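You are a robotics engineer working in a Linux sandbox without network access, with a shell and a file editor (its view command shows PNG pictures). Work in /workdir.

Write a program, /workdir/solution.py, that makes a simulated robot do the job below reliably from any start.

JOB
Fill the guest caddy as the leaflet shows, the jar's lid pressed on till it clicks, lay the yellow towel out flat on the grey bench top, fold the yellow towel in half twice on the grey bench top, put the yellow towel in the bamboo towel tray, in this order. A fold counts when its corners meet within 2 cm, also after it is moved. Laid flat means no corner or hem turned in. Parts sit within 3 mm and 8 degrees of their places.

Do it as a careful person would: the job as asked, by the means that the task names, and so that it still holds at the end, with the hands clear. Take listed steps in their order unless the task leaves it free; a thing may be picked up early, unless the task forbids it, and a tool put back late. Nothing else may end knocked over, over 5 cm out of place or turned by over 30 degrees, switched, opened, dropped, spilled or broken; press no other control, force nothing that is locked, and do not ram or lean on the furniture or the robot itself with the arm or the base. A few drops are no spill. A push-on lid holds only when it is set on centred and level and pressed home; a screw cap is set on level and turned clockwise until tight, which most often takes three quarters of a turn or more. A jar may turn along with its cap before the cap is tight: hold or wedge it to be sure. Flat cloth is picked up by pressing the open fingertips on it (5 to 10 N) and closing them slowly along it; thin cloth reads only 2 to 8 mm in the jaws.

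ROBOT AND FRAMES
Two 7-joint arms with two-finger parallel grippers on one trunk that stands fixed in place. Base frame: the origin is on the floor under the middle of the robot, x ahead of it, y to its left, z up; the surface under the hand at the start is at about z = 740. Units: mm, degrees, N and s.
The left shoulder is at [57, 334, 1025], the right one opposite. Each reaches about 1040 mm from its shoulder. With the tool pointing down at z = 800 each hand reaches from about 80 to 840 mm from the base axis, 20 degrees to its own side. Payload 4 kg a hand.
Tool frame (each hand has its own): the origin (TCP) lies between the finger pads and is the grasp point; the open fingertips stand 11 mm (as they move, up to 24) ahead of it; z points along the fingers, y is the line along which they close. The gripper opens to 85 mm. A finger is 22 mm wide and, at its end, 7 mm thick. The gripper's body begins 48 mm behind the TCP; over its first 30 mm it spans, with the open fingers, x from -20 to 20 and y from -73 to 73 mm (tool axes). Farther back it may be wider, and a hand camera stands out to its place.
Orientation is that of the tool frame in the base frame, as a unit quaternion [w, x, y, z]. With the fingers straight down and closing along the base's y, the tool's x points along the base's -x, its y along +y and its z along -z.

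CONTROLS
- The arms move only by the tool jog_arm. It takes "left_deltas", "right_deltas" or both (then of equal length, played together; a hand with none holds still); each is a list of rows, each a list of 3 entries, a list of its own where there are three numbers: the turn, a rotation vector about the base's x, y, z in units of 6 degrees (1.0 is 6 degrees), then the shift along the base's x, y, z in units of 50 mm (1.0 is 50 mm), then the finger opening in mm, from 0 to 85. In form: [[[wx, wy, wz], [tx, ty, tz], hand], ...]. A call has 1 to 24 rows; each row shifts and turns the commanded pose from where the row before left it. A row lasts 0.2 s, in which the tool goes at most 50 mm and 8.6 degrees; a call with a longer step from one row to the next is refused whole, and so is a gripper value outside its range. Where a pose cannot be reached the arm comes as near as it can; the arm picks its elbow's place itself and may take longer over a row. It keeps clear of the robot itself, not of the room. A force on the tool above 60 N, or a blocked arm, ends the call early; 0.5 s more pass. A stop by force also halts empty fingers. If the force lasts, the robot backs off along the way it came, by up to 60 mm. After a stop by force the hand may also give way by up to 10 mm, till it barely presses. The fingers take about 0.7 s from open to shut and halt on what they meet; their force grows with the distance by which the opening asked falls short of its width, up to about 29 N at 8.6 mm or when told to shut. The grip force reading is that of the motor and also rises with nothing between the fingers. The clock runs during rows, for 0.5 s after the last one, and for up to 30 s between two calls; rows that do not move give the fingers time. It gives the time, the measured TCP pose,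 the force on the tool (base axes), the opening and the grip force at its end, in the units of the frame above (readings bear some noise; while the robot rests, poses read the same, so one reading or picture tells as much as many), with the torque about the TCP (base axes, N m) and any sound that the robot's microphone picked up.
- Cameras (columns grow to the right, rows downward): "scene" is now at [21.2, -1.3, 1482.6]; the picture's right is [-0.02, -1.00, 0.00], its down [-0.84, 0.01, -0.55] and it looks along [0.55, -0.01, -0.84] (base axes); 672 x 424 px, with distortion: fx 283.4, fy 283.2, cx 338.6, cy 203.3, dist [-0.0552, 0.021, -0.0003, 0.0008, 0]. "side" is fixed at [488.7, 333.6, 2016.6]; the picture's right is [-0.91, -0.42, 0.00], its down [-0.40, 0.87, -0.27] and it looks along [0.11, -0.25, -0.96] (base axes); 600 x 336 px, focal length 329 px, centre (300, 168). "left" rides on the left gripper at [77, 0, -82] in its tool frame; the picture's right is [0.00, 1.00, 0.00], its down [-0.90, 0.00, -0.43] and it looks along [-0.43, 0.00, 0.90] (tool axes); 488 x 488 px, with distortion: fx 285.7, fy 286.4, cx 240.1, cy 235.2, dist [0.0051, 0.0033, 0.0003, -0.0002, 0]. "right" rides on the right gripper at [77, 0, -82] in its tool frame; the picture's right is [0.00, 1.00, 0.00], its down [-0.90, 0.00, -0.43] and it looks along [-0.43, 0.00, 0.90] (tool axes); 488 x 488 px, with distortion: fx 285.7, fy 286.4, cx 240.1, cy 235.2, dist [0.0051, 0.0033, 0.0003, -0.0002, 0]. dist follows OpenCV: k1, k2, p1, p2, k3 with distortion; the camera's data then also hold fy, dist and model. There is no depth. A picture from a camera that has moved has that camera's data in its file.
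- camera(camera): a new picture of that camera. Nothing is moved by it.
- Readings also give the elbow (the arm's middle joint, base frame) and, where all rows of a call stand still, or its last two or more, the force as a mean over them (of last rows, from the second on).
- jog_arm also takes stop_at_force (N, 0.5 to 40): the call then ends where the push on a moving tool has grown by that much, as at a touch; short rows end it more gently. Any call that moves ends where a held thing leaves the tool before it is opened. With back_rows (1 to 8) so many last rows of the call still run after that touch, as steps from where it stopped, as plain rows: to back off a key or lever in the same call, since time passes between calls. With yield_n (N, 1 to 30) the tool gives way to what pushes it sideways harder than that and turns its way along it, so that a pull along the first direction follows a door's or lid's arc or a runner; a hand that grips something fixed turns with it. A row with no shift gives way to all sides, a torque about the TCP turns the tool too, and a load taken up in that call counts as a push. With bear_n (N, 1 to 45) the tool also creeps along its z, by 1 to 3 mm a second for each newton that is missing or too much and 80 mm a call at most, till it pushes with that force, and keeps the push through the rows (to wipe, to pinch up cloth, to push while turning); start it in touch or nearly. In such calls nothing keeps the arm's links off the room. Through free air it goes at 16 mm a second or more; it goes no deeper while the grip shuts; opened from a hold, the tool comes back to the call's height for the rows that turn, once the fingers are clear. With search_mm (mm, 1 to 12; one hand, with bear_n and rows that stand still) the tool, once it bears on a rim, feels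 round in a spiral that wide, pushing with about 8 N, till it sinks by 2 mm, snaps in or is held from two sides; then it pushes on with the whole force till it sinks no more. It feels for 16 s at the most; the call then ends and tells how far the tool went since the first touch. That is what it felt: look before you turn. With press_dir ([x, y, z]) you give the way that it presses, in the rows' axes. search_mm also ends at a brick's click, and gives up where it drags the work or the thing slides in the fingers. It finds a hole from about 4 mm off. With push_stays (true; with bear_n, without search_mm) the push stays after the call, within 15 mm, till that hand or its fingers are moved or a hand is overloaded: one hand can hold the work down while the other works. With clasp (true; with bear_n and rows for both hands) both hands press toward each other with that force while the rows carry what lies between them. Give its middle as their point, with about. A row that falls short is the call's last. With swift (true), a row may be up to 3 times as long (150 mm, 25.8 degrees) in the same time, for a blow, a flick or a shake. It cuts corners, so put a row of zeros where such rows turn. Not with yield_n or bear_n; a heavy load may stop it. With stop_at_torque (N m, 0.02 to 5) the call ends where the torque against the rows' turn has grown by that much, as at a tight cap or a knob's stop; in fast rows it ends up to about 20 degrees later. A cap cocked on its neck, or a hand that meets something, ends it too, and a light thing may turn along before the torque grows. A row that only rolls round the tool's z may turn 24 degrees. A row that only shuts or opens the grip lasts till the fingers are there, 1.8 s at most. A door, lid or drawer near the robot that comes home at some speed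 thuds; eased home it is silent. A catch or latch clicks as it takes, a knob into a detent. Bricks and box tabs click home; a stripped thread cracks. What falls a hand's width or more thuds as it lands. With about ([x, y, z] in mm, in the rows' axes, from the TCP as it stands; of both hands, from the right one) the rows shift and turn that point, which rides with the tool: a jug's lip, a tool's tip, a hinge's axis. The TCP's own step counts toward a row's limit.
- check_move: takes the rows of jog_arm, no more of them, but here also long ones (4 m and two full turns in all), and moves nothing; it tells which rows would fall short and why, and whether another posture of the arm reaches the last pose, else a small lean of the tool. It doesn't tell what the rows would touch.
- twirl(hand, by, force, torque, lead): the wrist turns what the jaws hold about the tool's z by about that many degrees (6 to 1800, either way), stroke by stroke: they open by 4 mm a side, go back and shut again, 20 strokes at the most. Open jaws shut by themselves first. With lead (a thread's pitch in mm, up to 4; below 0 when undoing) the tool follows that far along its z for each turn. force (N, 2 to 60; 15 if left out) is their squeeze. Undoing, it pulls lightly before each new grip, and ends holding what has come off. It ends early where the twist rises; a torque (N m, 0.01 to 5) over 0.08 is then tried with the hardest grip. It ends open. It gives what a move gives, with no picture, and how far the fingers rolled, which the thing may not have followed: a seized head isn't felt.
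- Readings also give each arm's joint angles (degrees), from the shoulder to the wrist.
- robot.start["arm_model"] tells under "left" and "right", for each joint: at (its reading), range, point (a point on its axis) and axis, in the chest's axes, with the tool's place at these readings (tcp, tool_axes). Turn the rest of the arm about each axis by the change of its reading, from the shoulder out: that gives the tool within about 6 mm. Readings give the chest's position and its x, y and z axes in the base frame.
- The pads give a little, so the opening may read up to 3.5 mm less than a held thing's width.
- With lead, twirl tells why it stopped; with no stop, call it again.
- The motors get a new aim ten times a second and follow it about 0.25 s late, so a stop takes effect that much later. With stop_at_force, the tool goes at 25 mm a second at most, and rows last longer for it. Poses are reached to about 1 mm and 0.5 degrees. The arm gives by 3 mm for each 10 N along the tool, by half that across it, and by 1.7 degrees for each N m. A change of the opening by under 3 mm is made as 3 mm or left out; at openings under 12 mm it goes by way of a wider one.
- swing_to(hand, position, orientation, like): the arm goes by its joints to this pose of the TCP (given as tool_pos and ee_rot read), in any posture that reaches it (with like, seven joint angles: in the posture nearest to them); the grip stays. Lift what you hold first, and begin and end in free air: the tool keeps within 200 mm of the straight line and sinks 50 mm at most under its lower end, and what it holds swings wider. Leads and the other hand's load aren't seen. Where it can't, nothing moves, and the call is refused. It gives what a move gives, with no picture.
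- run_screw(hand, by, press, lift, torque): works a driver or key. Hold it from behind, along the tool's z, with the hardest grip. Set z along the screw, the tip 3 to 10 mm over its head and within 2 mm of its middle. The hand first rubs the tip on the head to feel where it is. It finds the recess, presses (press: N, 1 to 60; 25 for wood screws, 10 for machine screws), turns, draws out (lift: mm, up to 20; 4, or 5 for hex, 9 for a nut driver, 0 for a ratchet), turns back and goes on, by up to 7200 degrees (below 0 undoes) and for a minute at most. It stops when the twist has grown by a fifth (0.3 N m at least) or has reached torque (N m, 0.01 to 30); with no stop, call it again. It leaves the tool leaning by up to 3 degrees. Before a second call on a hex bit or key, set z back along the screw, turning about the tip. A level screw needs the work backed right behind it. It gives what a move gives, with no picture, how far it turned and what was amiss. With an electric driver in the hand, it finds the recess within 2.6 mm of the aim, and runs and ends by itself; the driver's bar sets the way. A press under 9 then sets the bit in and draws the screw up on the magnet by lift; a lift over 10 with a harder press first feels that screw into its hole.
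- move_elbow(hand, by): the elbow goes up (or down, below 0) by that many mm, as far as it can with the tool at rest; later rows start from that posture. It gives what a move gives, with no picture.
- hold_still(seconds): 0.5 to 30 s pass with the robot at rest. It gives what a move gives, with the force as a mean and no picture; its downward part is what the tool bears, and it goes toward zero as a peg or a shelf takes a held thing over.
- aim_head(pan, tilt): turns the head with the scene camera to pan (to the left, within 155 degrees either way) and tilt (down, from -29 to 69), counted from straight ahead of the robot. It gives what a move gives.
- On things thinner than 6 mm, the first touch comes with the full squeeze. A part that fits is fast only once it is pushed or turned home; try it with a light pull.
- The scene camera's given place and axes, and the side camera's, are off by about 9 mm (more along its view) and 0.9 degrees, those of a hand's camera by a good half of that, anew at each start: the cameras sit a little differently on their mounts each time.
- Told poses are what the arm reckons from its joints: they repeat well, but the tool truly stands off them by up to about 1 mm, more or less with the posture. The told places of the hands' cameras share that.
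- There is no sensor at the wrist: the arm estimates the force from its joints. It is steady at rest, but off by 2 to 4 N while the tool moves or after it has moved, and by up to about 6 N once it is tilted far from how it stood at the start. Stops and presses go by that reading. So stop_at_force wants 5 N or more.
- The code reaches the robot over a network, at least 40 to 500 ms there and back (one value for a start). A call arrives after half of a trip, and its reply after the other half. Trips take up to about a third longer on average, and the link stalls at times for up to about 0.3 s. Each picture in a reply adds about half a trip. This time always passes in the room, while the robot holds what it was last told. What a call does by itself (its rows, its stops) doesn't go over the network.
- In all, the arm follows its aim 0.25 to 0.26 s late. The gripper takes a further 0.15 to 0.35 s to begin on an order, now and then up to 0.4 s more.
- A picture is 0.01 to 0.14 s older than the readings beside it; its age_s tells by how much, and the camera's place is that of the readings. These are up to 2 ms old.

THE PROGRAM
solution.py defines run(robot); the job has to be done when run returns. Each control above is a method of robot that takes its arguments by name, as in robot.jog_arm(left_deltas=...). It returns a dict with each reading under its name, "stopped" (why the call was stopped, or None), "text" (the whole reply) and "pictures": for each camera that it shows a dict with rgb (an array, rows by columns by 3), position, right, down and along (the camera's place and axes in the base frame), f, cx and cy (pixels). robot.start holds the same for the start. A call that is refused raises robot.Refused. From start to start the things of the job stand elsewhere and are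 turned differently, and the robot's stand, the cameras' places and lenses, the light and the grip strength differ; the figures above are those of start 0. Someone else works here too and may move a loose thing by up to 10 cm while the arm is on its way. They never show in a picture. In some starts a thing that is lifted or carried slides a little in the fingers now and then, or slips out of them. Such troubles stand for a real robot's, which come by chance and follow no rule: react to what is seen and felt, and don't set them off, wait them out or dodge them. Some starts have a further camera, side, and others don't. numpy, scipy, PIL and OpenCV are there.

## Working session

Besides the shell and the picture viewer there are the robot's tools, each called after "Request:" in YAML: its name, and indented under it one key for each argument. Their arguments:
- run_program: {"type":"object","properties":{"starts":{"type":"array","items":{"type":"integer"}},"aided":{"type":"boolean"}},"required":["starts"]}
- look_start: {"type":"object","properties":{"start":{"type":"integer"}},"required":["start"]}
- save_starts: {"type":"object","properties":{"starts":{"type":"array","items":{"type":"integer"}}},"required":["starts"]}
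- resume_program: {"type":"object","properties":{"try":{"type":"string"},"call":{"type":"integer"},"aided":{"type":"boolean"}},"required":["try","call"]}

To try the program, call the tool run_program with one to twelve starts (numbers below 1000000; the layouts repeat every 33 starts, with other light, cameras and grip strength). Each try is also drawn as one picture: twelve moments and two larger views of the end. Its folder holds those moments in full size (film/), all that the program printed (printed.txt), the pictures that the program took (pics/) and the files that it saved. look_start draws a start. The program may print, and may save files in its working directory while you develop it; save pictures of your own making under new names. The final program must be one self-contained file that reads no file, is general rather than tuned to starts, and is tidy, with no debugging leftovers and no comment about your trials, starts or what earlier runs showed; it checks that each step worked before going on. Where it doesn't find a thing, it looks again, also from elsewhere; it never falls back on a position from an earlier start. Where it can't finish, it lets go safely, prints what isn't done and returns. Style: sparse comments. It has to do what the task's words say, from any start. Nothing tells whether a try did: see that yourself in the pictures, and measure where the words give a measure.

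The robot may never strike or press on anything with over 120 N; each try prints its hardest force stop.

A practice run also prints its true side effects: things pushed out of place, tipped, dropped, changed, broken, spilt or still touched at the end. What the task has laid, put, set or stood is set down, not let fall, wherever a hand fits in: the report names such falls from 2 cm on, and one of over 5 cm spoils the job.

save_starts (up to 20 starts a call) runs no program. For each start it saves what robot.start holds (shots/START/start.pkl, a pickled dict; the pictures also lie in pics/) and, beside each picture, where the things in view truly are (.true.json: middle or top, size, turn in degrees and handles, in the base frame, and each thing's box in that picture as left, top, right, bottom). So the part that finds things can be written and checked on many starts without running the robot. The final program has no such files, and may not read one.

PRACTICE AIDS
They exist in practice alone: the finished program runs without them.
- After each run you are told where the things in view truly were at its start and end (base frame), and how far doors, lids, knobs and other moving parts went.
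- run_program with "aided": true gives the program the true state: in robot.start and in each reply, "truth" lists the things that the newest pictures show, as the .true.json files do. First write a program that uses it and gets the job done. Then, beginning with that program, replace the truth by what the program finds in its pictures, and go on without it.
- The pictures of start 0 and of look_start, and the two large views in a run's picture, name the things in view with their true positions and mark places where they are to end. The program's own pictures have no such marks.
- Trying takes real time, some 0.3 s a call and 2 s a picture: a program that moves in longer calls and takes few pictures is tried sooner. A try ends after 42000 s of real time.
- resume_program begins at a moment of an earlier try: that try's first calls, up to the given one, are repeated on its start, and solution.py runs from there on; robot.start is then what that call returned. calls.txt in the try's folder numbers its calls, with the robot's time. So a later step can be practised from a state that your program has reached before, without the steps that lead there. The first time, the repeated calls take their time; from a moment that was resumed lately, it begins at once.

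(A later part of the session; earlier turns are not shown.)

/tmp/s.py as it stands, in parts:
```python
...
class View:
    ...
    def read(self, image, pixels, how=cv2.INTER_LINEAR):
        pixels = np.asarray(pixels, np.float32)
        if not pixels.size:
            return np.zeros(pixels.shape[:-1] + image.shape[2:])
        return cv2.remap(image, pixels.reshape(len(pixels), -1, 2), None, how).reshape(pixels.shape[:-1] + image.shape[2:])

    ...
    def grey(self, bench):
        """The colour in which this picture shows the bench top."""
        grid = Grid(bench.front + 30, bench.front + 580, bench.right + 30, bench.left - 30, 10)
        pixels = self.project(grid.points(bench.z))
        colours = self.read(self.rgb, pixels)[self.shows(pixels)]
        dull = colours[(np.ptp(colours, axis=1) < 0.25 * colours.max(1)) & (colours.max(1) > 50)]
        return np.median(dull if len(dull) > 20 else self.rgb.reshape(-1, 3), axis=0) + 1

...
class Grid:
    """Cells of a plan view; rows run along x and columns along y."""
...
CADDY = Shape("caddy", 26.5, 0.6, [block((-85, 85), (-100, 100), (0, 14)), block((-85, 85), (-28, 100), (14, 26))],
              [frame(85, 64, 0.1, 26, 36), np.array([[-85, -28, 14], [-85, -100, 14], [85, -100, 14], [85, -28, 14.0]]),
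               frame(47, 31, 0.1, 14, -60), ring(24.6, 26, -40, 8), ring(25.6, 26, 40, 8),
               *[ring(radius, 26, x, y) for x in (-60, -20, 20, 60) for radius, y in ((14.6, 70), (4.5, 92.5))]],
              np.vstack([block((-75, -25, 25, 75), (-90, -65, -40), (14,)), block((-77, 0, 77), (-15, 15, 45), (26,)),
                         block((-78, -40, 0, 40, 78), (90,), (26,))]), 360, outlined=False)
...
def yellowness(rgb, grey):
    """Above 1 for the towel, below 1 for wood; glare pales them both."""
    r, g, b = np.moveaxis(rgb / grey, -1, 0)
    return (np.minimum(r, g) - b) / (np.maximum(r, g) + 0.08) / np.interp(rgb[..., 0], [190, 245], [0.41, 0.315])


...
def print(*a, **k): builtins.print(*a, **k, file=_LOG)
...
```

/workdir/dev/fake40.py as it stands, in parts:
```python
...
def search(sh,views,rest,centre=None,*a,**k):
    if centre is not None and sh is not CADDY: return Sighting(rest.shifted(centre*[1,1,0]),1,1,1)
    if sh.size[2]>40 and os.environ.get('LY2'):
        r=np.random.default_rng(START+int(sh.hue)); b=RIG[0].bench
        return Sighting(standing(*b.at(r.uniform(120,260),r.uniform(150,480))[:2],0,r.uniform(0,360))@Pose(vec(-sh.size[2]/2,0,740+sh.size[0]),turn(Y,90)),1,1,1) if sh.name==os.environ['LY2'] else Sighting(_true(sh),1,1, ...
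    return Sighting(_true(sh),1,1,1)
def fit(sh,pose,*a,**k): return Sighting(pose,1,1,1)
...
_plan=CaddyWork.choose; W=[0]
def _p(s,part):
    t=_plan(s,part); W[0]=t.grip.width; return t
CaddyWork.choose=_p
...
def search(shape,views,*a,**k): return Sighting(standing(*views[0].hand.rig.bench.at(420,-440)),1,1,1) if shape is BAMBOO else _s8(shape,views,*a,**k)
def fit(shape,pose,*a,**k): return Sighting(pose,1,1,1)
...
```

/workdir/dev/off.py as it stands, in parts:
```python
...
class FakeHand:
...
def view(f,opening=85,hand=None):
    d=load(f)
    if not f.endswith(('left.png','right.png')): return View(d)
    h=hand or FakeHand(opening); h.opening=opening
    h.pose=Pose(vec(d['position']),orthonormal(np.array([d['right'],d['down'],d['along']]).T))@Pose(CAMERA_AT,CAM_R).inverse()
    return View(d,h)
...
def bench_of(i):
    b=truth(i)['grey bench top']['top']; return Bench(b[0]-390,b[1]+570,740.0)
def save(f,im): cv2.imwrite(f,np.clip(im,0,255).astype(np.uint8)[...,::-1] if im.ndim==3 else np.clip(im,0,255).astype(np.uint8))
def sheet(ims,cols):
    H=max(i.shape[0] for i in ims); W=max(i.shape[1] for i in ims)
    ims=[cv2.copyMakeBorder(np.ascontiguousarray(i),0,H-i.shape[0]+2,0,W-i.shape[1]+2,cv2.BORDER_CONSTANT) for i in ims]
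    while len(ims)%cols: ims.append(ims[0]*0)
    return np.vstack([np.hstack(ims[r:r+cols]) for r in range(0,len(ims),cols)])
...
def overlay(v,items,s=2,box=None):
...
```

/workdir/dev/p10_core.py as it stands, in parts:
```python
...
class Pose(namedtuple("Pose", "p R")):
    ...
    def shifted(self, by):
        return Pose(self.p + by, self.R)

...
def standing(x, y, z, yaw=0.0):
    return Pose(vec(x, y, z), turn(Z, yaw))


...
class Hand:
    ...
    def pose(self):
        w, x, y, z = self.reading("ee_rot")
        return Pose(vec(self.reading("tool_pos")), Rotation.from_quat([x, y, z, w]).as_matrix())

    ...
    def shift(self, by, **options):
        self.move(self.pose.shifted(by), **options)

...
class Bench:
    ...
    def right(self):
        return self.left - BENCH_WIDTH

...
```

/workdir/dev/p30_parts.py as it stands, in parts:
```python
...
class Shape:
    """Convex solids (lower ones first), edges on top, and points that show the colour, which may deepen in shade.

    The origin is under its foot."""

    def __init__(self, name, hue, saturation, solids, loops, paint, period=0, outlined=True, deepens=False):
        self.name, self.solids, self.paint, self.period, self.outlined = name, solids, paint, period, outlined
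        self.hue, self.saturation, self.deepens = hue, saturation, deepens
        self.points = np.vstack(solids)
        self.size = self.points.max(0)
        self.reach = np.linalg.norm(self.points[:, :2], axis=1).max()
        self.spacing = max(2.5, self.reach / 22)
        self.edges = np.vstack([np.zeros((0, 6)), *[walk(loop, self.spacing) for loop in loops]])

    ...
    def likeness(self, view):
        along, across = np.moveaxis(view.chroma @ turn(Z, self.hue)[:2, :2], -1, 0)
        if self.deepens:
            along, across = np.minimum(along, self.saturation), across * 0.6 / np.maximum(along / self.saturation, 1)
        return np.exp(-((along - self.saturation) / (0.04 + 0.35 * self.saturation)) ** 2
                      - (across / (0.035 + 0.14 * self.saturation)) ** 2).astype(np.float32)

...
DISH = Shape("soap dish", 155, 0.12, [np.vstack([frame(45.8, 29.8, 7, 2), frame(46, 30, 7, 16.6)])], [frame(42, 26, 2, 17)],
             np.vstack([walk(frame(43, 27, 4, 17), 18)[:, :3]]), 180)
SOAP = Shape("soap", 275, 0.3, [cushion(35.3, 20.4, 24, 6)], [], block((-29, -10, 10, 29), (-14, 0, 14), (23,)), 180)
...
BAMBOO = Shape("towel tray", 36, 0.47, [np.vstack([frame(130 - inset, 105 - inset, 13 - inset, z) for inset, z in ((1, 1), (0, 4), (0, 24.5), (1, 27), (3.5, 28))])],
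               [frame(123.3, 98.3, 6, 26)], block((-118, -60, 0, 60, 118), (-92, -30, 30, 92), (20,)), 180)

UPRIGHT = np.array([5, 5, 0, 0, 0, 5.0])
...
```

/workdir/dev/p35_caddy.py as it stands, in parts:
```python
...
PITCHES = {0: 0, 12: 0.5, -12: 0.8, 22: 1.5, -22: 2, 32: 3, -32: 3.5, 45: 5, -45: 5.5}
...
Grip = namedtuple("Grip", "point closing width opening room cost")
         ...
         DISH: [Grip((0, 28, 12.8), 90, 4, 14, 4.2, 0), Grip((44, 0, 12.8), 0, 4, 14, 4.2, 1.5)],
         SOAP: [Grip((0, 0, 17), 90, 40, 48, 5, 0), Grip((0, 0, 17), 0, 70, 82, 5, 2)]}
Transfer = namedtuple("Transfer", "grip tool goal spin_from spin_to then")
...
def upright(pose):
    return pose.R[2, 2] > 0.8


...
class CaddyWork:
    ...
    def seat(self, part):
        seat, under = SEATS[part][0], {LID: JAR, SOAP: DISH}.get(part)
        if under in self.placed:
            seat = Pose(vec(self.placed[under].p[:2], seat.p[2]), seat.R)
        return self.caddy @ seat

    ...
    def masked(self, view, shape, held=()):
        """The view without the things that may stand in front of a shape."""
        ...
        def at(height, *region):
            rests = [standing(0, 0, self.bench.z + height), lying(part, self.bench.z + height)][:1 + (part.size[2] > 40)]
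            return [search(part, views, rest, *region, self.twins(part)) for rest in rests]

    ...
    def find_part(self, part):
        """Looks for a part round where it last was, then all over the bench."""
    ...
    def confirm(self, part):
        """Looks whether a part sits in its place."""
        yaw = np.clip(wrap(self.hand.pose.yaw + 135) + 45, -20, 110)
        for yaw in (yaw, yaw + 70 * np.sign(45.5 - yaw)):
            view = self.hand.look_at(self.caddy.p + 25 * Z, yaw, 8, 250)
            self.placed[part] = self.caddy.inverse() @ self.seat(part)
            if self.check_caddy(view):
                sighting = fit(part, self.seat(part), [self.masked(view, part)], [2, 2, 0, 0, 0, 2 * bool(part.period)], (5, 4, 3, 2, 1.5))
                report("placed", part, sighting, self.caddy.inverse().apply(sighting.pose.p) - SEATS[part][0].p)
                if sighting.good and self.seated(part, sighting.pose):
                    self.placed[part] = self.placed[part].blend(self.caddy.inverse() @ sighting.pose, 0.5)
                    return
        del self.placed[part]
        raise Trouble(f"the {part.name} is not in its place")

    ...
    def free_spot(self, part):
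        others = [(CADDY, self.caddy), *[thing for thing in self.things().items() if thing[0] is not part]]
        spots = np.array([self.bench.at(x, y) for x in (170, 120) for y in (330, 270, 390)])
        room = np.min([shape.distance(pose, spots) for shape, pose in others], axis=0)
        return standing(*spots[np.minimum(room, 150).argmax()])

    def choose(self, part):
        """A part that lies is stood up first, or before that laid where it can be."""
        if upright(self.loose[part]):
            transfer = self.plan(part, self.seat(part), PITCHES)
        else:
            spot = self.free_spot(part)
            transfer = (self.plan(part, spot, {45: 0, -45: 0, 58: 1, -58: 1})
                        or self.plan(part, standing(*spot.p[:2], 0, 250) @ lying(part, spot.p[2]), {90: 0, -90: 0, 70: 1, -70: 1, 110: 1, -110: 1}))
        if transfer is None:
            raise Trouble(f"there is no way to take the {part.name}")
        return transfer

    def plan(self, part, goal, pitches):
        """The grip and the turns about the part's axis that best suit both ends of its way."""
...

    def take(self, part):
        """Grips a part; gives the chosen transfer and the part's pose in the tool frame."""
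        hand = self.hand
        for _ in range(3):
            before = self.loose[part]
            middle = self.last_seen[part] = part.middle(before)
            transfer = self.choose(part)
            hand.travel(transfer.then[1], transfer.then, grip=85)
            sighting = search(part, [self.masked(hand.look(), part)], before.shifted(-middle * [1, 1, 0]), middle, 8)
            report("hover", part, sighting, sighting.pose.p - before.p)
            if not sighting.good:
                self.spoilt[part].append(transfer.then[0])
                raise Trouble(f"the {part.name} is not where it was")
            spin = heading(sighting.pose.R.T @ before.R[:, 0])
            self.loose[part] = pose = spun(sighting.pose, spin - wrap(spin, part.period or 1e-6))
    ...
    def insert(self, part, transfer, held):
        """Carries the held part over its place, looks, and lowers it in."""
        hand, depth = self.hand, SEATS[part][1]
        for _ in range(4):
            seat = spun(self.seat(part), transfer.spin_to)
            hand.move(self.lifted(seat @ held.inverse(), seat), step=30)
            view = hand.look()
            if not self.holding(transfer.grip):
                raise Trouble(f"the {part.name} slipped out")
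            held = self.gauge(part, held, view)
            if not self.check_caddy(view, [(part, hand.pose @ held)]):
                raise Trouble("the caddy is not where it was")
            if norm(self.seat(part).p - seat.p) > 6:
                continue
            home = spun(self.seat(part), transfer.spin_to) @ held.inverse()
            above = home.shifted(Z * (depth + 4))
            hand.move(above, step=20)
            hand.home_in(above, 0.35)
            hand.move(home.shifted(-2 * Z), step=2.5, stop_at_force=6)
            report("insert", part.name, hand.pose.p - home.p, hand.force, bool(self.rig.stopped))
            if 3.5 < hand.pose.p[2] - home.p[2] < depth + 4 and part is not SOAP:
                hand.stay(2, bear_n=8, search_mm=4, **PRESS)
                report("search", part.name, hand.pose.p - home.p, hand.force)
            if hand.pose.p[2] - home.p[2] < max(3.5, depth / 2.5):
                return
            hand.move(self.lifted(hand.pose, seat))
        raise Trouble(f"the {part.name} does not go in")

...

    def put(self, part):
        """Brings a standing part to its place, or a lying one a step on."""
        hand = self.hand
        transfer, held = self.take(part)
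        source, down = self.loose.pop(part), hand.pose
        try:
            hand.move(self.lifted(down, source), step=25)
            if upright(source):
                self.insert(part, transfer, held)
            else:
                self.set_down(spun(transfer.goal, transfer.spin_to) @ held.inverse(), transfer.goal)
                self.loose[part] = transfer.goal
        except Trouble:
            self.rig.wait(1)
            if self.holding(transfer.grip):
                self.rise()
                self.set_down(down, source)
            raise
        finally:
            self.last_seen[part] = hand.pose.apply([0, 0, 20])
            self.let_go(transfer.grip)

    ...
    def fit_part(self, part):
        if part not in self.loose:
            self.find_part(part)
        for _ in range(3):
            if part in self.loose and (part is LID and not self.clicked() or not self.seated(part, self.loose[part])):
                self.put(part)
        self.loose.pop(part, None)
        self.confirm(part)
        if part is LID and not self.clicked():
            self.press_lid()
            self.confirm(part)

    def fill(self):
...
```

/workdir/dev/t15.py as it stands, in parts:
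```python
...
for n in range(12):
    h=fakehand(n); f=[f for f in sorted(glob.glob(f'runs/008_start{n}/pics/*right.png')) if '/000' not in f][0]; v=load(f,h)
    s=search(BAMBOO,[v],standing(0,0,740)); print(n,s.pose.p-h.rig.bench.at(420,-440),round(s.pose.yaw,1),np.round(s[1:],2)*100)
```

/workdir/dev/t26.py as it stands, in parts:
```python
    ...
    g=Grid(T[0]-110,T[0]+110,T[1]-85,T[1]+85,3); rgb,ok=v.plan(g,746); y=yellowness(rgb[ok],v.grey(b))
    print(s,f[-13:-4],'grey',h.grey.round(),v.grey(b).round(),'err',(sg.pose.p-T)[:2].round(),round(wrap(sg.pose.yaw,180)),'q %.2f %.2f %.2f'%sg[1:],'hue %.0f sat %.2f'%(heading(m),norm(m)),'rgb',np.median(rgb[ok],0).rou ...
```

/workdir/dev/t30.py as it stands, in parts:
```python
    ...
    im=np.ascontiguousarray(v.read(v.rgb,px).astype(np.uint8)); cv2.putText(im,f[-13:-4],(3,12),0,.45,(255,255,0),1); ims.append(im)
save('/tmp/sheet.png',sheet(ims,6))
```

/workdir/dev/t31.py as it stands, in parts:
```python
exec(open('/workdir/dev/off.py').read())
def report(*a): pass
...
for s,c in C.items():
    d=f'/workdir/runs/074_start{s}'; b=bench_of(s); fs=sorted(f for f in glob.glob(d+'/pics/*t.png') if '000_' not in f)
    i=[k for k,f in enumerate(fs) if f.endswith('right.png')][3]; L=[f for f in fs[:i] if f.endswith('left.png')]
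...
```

```bash
cd /workdir; python3 - <<'E'
def sub(f,a,b):
    s=open(f).read(); assert s.count(a)==1,(f,a,s.count(a)); open(f,'w').write(s.replace(a,b))
f='dev/p35_caddy.py'
sub(f,'''                sighting = fit(part, self.seat(part), [self.masked(view, part)], [2, 2, 0, 0, 0, 2 * bool(part.period)], (5, 4, 3, 2, 1.5))
''','''                seat, views = self.seat(part), [self.masked(view, part)]
                sighting = fit(part, seat, views, [2, 2, 0, 0, 0, 2 * bool(part.period)], (5, 4, 3, 2, 1.5))
                if part.period:
                    beside = search(part, views, seat.shifted(-seat.p * [1, 1, 0]), seat.p, 14)
                    sighting = beside if beside.merit > sighting.merit + 0.07 else sighting
''')
sub(f,'''    def choose(self, part):
        """A part that lies is stood up first, or before that laid where it can be."""
        if upright(self.loose[part]):
            transfer = self.plan(part, self.seat(part), PITCHES)
        else:
            spot = self.free_spot(part)
''','''    def choose(self, part, aside):
        """A part that lies is stood up first, or before that laid where it can be."""
        spot = self.free_spot(part)
        if upright(self.loose[part]):
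            transfer = self.plan(part, spot if aside else self.seat(part), PITCHES)
        else:
''')
sub(f,'def take(self, part):','def take(self, part, aside):')
sub(f,'transfer = self.choose(part)','transfer = self.choose(part, aside)')
sub(f,'''            if 3.5 < hand.pose.p[2] - home.p[2] < depth + 4 and part is not SOAP:
''','''            if part is SOAP:
                # The fingertips meet the dish's rim, and have to be off it when they open.
                if hand.pose.p[2] - home.p[2] < depth - 3:
                    return hand.shift(3 * Z)
            elif 3.5 < hand.pose.p[2] - home.p[2] < depth + 4:
''')
sub(f,'''    def put(self, part):
        """Brings a standing part to its place, or a lying one a step on."""
        hand = self.hand
        transfer, held = self.take(part)''','''    def put(self, part, aside=False):
        """Brings a standing part to its place or aside, or a lying one a step on."""
        hand = self.hand
        transfer, held = self.take(part, aside)''')
sub(f,'''            if upright(source):
                self.insert(''','''            if upright(source) and not aside:
                self.insert(''')
sub(f,'''            self.find_part(part)
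        for _ in range(3):''','''            self.find_part(part)
        if part is SOAP and DISH not in self.placed:
            self.put(SOAP, aside=True)
            self.fit_part(DISH)
        for _ in range(3):''')
sub(f,'''        self.loose.pop(part, None)
        self.confirm(part)
''','''        self.loose.pop(part, None)
        if part is SOAP:
            self.last_seen[DISH] = self.seat(DISH).p
            self.confirm(DISH)
        self.confirm(part)
''')
sub(f,'Grip((0, 0, 17), 0, 70, 82, 5, 2)','Grip((0, 0, 17), 0, 70, 82, 5, 3)')
f='dev/p30_parts.py'
sub(f,'which may deepen in shade.','which may deepen in shade or pale in glare.')
sub(f,'outlined=True, deepens=False):','outlined=True, deepens=False, pales=False):')
sub(f,'self.hue, self.saturation, self.deepens = hue, saturation, deepens','self.hue, self.saturation, self.deepens, self.pales = hue, saturation, deepens, pales')
sub(f,'''        if self.deepens:
            along, across = np.minimum''','''        if self.pales:
            glare = (view.rgb.max(2) > 250) & (along > 0.07) & (np.abs(across) < 0.7 * along)
            along, across = np.where(glare, self.saturation, along), across * ~glare
        if self.deepens:
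            along, across = np.minimum''')
sub(f,'(20,)), 180)\n','(20,)), 180, pales=True)\n')
E
sed -i 's/^def _p(s,part):/def _p(s,part,aside):/; s/t=_plan(s,part)/t=_plan(s,part,aside)/' dev/fake40.py
cat > dev/t32.py <<'E'
exec(open('/workdir/dev/off.py').read())
def report(*a): pass
s=324; b=bench_of(s); d='/workdir/runs/074_start324/pics/'; T=standing(*b.at(420,-440))
h=FakeHand(85,np.full(6,1e-6),b); h.grey=view(d+'020_right.png',85,h).grey(b)
for n in (261,263,268,282,309,325,338,356,374,376,393,420):
    v=view(d+'%03d_right.png'%n,85,h); sg=search(BAMBOO,[v],standing(0,0,740))
    g=Grid(T.p[0]-125,T.p[0]+125,T.p[1]-100,T.p[1]+100,3); rgb,ok=v.plan(g,755); y=yellowness(rgb[ok],v.grey(b))
    g=Grid(b.front+20,b.front+520,-360,0,3); rgb,ok=v.plan(g,745); t=yellowness(rgb[ok],v.grey(b))
    print(n,v.grey(b).round(),(sg.pose.p-T.p)[:2].round(),'q %.2f %.2f %.2f'%sg[1:],'tray',np.percentile(y,[50,90,99]).round(2),'towel',np.percentile(t[t>.6],[5,25,50]).round(2) if (t>.6).any() else '')
E
python3 dev/t32.py
```

```text
261 [255. 253. 227.] [ -6. -40.] q 0.58 0.40 1.00 tray [0.61 0.91 1.03] towel [0.83 1.15 1.3 ]
263 [255. 254. 254.] [ -2. -17.] q 0.85 0.80 0.84 tray [1.05 1.13 1.17] towel [1.11 1.45 1.64]
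268 [254. 253. 225.] [-8. -1.] q 0.48 0.56 1.00 tray [0.64 0.83 1.03] towel 
282 [255. 255. 254.] [ 77. -18.] q 0.70 0.66 0.58 tray [0.95 1.13 1.21] towel [1.06 1.38 1.66]
309 [255. 254. 249.] [15. -5.] q 0.86 0.58 0.78 tray [0.94 1.11 1.18] towel [0.83 1.02 1.09]
325 [254. 253. 247.] [ 10. -17.] q 0.87 0.77 0.73 tray [0.96 1.09 1.14] towel [0.98 1.15 1.33]
338 [255. 254. 249.] [ 11. -18.] q 0.91 0.71 0.72 tray [0.97 1.12 1.19] towel [0.87 0.96 1.1 ]
356 [255. 255. 254.] [  9. -14.] q 0.77 0.86 0.35 tray [1.07 1.13 1.17] towel [0.88 1.02 1.13]
374 [255. 255. 254.] [-131.  352.] q 0.49 0.60 1.00 tray [1.02 1.12 1.16] towel [0.95 1.06 1.17]
376 [255. 253. 205.] [-18.  -4.] q 0.55 0.45 0.65 tray [0.37 0.75 0.99] towel 
393 [255. 255. 251.] [ 35. -44.] q 0.71 0.65 1.00 tray [0.88 1.14 1.74] towel [1.01 1.22 1.48]
420 [255. 255. 253.] [ 11. -20.] q 0.81 0.68 0.78 tray [0.94 1.16 1.8 ] towel [1.   1.08 1.22]
```

```bash
cd /workdir; cat > dev/t33.py <<'E'
exec(open('/workdir/dev/off.py').read())
def report(*a): pass
C={300:(503,121,-66),309:(607,97,-125),313:(661,36,-7),314:(551,49,47),321:(612,196,156),322:(599,209,-174),324:(651,117,-7),325:(597,126,-162),326:(601,209,115),327:(524,247,-49),328:(523,94,28),329:(568,220,15)}
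ims=[]
for s,c in C.items():
    d=f'/workdir/runs/074_start{s}'; b=bench_of(s); fs=sorted(f for f in glob.glob(d+'/pics/*right.png') if '000_' not in f); T=b.at(420,-440)
    h=FakeHand(85,np.zeros(6),b); h.grey=view(fs[0],85,h).grey(b); P=standing(c[0],c[1],740,c[2])
    fit(CADDY,P,[view(f,85,h) for f in fs[:3]],[8,8,0,0,0,3],(12,9,9,7,5,4,3,2,1.5),mount_spread=[3.5,3.5,7,.6,.6,.6])
    vs=[view(f,85,h) for f in fs[3:5]]; out=[]
    for V in (vs[:1],vs[1:],vs):
        sg=search(BAMBOO,V,standing(0,0,740)); out+=[(sg.pose.p-T)[:2].round(),'%.2f %.2f %.2f |'%sg[1:]]
    sg=fit(BAMBOO,standing(*T),vs[:1]); print(s,*out,(sg.pose.p-T)[:2].round(),'%.2f'%sg.support)
    if s in(322,324,325): ims.append(overlay(vs[0],[(BAMBOO,standing(*T))],1)[150:,60:440])
save('/tmp/sheet.png',sheet(ims,3))
E
python3 dev/t33.py
```

```text
300 [7. 0.] 0.68 0.78 1.00 | [-2. -1.] 0.96 0.69 0.76 | [ 5. -0.] 0.74 0.74 0.87 | [-1.  0.] 0.63
309 [8. 0.] 0.77 0.82 1.00 | [-3. -3.] 0.92 0.82 0.75 | [-1. -5.] 0.66 0.76 0.87 | [-0.  0.] 0.68
313 [ 6. -6.] 0.72 0.71 1.00 | [0. 1.] 0.90 0.65 1.00 | [ 6. -6.] 0.74 0.74 1.00 | [-0.  1.] 0.69
314 [ 8. -1.] 0.66 0.85 1.00 | [ -1. -14.] 0.90 0.83 0.76 | [ 2. -6.] 0.73 0.75 0.86 | [-1. -1.] 0.59
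321 [ 9. -1.] 0.63 0.80 1.00 | [ -2. -11.] 0.90 0.69 0.86 | [-1. -3.] 0.66 0.67 0.93 | [ 1. -1.] 0.59
322 [ 8. -0.] 0.65 0.95 1.00 | [ -0. -13.] 0.82 0.89 0.90 | [ 7. -2.] 0.58 0.92 0.93 | [-0. -0.] 0.63
324 [  3. -39.] 0.50 0.44 1.00 | [-7. -0.] 0.99 0.76 0.91 | [-7. -1.] 0.79 0.66 0.96 | [-1. -1.] 0.75
325 [ 2. -0.] 0.62 0.70 0.99 | [  6. -13.] 0.82 0.81 0.88 | [ 5. -2.] 0.53 0.76 0.94 | [-0. -0.] 0.40
326 [ 8. -1.] 0.66 0.85 1.00 | [ 1. -6.] 0.77 0.70 0.78 | [ 6. -1.] 0.61 0.80 0.88 | [-0. -1.] 0.51
327 [ 6. -0.] 0.70 0.77 1.00 | [ 6. -1.] 0.88 0.81 0.76 | [ 6. -1.] 0.75 0.79 0.88 | [ 0. -0.] 0.72
328 [6. 1.] 0.61 0.84 1.00 | [2. 2.] 0.89 0.79 0.60 | [6. 1.] 0.68 0.83 0.78 | [1. 1.] 0.65
329 [ 7. -5.] 0.69 0.82 1.00 | [ 2. -9.] 0.94 0.81 0.72 | [7. 1.] 0.68 0.79 0.86 | [-1.  1.] 0.64
```

View /tmp/sheet.png

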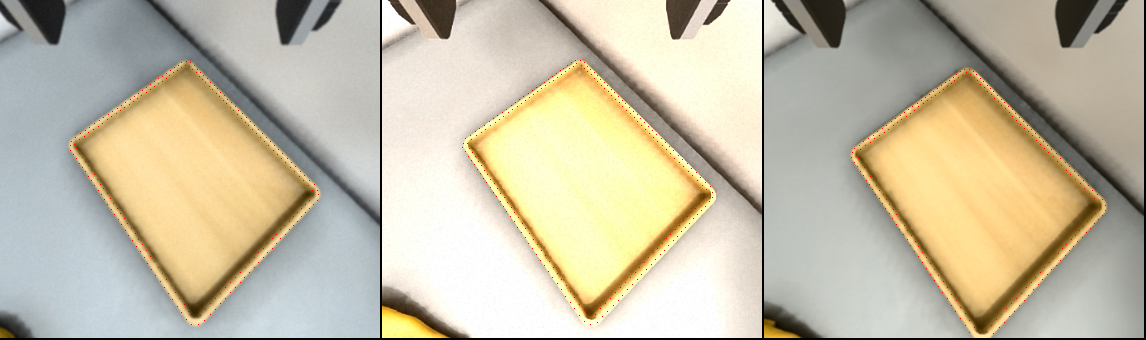

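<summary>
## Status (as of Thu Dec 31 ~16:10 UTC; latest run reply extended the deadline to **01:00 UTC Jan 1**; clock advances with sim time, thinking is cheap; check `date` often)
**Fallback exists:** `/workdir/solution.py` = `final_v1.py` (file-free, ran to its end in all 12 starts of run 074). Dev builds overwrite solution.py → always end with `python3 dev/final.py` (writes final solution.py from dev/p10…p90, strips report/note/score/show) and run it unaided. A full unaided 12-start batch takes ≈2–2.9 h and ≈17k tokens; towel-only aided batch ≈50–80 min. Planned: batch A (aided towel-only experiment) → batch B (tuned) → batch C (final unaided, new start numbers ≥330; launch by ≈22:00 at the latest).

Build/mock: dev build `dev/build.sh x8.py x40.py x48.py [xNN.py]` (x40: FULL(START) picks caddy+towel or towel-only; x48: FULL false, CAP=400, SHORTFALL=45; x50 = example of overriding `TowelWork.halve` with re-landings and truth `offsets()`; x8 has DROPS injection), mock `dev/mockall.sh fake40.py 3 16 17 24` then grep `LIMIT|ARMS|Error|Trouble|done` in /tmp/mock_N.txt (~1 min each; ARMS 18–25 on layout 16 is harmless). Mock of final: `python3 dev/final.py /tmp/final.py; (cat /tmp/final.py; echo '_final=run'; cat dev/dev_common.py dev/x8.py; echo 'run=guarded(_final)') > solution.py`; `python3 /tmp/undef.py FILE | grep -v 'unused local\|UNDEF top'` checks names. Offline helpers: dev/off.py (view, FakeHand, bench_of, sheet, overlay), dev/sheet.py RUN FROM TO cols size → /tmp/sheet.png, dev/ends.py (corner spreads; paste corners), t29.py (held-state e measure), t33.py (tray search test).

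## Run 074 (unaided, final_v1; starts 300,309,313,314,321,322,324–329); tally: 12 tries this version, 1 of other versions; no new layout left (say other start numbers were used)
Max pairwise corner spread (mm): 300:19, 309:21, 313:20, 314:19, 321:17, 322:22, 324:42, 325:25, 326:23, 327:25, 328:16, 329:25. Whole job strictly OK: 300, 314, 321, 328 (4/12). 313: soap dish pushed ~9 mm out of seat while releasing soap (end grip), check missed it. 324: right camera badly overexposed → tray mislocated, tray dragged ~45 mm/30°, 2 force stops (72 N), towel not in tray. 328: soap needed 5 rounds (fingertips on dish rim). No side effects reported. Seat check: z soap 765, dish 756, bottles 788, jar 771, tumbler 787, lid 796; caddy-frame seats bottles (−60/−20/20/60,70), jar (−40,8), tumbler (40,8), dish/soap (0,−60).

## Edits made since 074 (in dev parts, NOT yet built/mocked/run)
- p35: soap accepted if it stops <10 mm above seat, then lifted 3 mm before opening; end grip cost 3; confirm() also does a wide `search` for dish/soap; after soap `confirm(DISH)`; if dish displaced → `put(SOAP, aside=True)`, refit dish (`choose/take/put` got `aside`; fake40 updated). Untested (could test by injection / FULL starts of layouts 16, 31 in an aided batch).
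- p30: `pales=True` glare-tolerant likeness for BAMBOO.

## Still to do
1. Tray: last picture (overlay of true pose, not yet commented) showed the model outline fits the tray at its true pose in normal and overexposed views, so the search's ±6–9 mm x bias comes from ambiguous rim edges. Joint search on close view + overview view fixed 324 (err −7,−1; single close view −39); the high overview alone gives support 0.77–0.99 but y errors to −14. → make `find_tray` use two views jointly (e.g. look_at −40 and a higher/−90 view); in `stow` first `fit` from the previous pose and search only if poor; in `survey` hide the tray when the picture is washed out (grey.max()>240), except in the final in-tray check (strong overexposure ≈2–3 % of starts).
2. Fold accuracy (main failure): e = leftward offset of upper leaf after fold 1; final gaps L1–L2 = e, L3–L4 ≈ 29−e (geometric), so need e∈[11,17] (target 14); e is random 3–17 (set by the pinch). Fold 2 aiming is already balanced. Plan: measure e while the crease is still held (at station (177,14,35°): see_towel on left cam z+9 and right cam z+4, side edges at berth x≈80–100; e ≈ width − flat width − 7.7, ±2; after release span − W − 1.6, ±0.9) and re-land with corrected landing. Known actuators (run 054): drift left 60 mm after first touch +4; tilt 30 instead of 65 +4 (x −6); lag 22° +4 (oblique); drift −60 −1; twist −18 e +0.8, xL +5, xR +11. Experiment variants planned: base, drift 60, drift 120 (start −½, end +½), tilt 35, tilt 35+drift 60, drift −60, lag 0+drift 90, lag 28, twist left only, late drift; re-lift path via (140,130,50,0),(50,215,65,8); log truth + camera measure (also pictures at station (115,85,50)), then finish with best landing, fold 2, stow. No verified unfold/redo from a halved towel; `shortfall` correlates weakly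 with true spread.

```bash
cd /workdir; ls; ls dev; wc -l dev/p*.py
```

```text
__pycache__
dev
final_v1.py
pics
runs
shots
solution.py
start0
toy
v
base0.py
build.sh
c.sh
cal0.npy
cal1.npy
dev_common.py
ends.py
exp.py
fake15.py
fake3.py
fake30.py
fake40.py
fake42.py
fake8.py
final.py
flatpics.py
folds.py
four.py
g.sh
geo0.py
kin0.py
last.py
lay.py
lg.sh
locate.py
m1.py
m2.py
m3.py
m4.py
mock.py
mockall.sh
modes.py
mont.py
none.py
off.py
old2_p50.py
old3_p50.py
old4_p50.py
old4_p55.py
old5_p10.py
old5_p50.py
old5_p55.py
old6_p30.py
old6_p35.py
old6_p55.py
old7_p55.py
old8_p40.py
old8_p50.py
old8_p55.py
old9_p55.py
old_p50.py
opens.py
ov.py
p10_core.py
p20_vision.py
p25_bench.py
p30_parts.py
p35_caddy.py
p40_outline.py
p50_cloth.py
p55_towel.py
p90_main.py
pick.py
prof.py
queue.txt
s.sh
sheet.py
strip.py
t1.py
t10.py
t11.py
t12.py
t13.py
t14.py
t15.py
t2.py
t20.py
t21.py
t22.py
t23.py
t24.py
t25.py
t26.py
t27.py
t28.py
t29.py
t3.py
t30.py
t31.py
t32.py
t33.py
t4.py
t5.py
t6.py
t7.py
t8.py
t9.py
tl.py
x1.py
x10.py
x11.py
x12.py
x13.py
x14.py
x15.py
x16.py
x17.py
x18.py
x19.py
x2.py
x20.py
x21.py
x22.py
x23.py
x24.py
x25.py
x3.py
x30.py
x4.py
x40.py
x41.py
x42.py
x43.py
x44.py
x45.py
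x46.py
x47.py
x48.py
x49.py
x5.py
x50.py
x6.py
x7.py
x8.py
x9.py
xl.py
xlib.py
   507 dev/p10_core.py
   137 dev/p20_vision.py
    21 dev/p25_bench.py
   264 dev/p30_parts.py
   442 dev/p35_caddy.py
   160 dev/p40_outline.py
   191 dev/p50_cloth.py
   415 dev/p55_towel.py
    25 dev/p90_main.py
    17 dev/pick.py
     6 dev/prof.py
  2185 total
```

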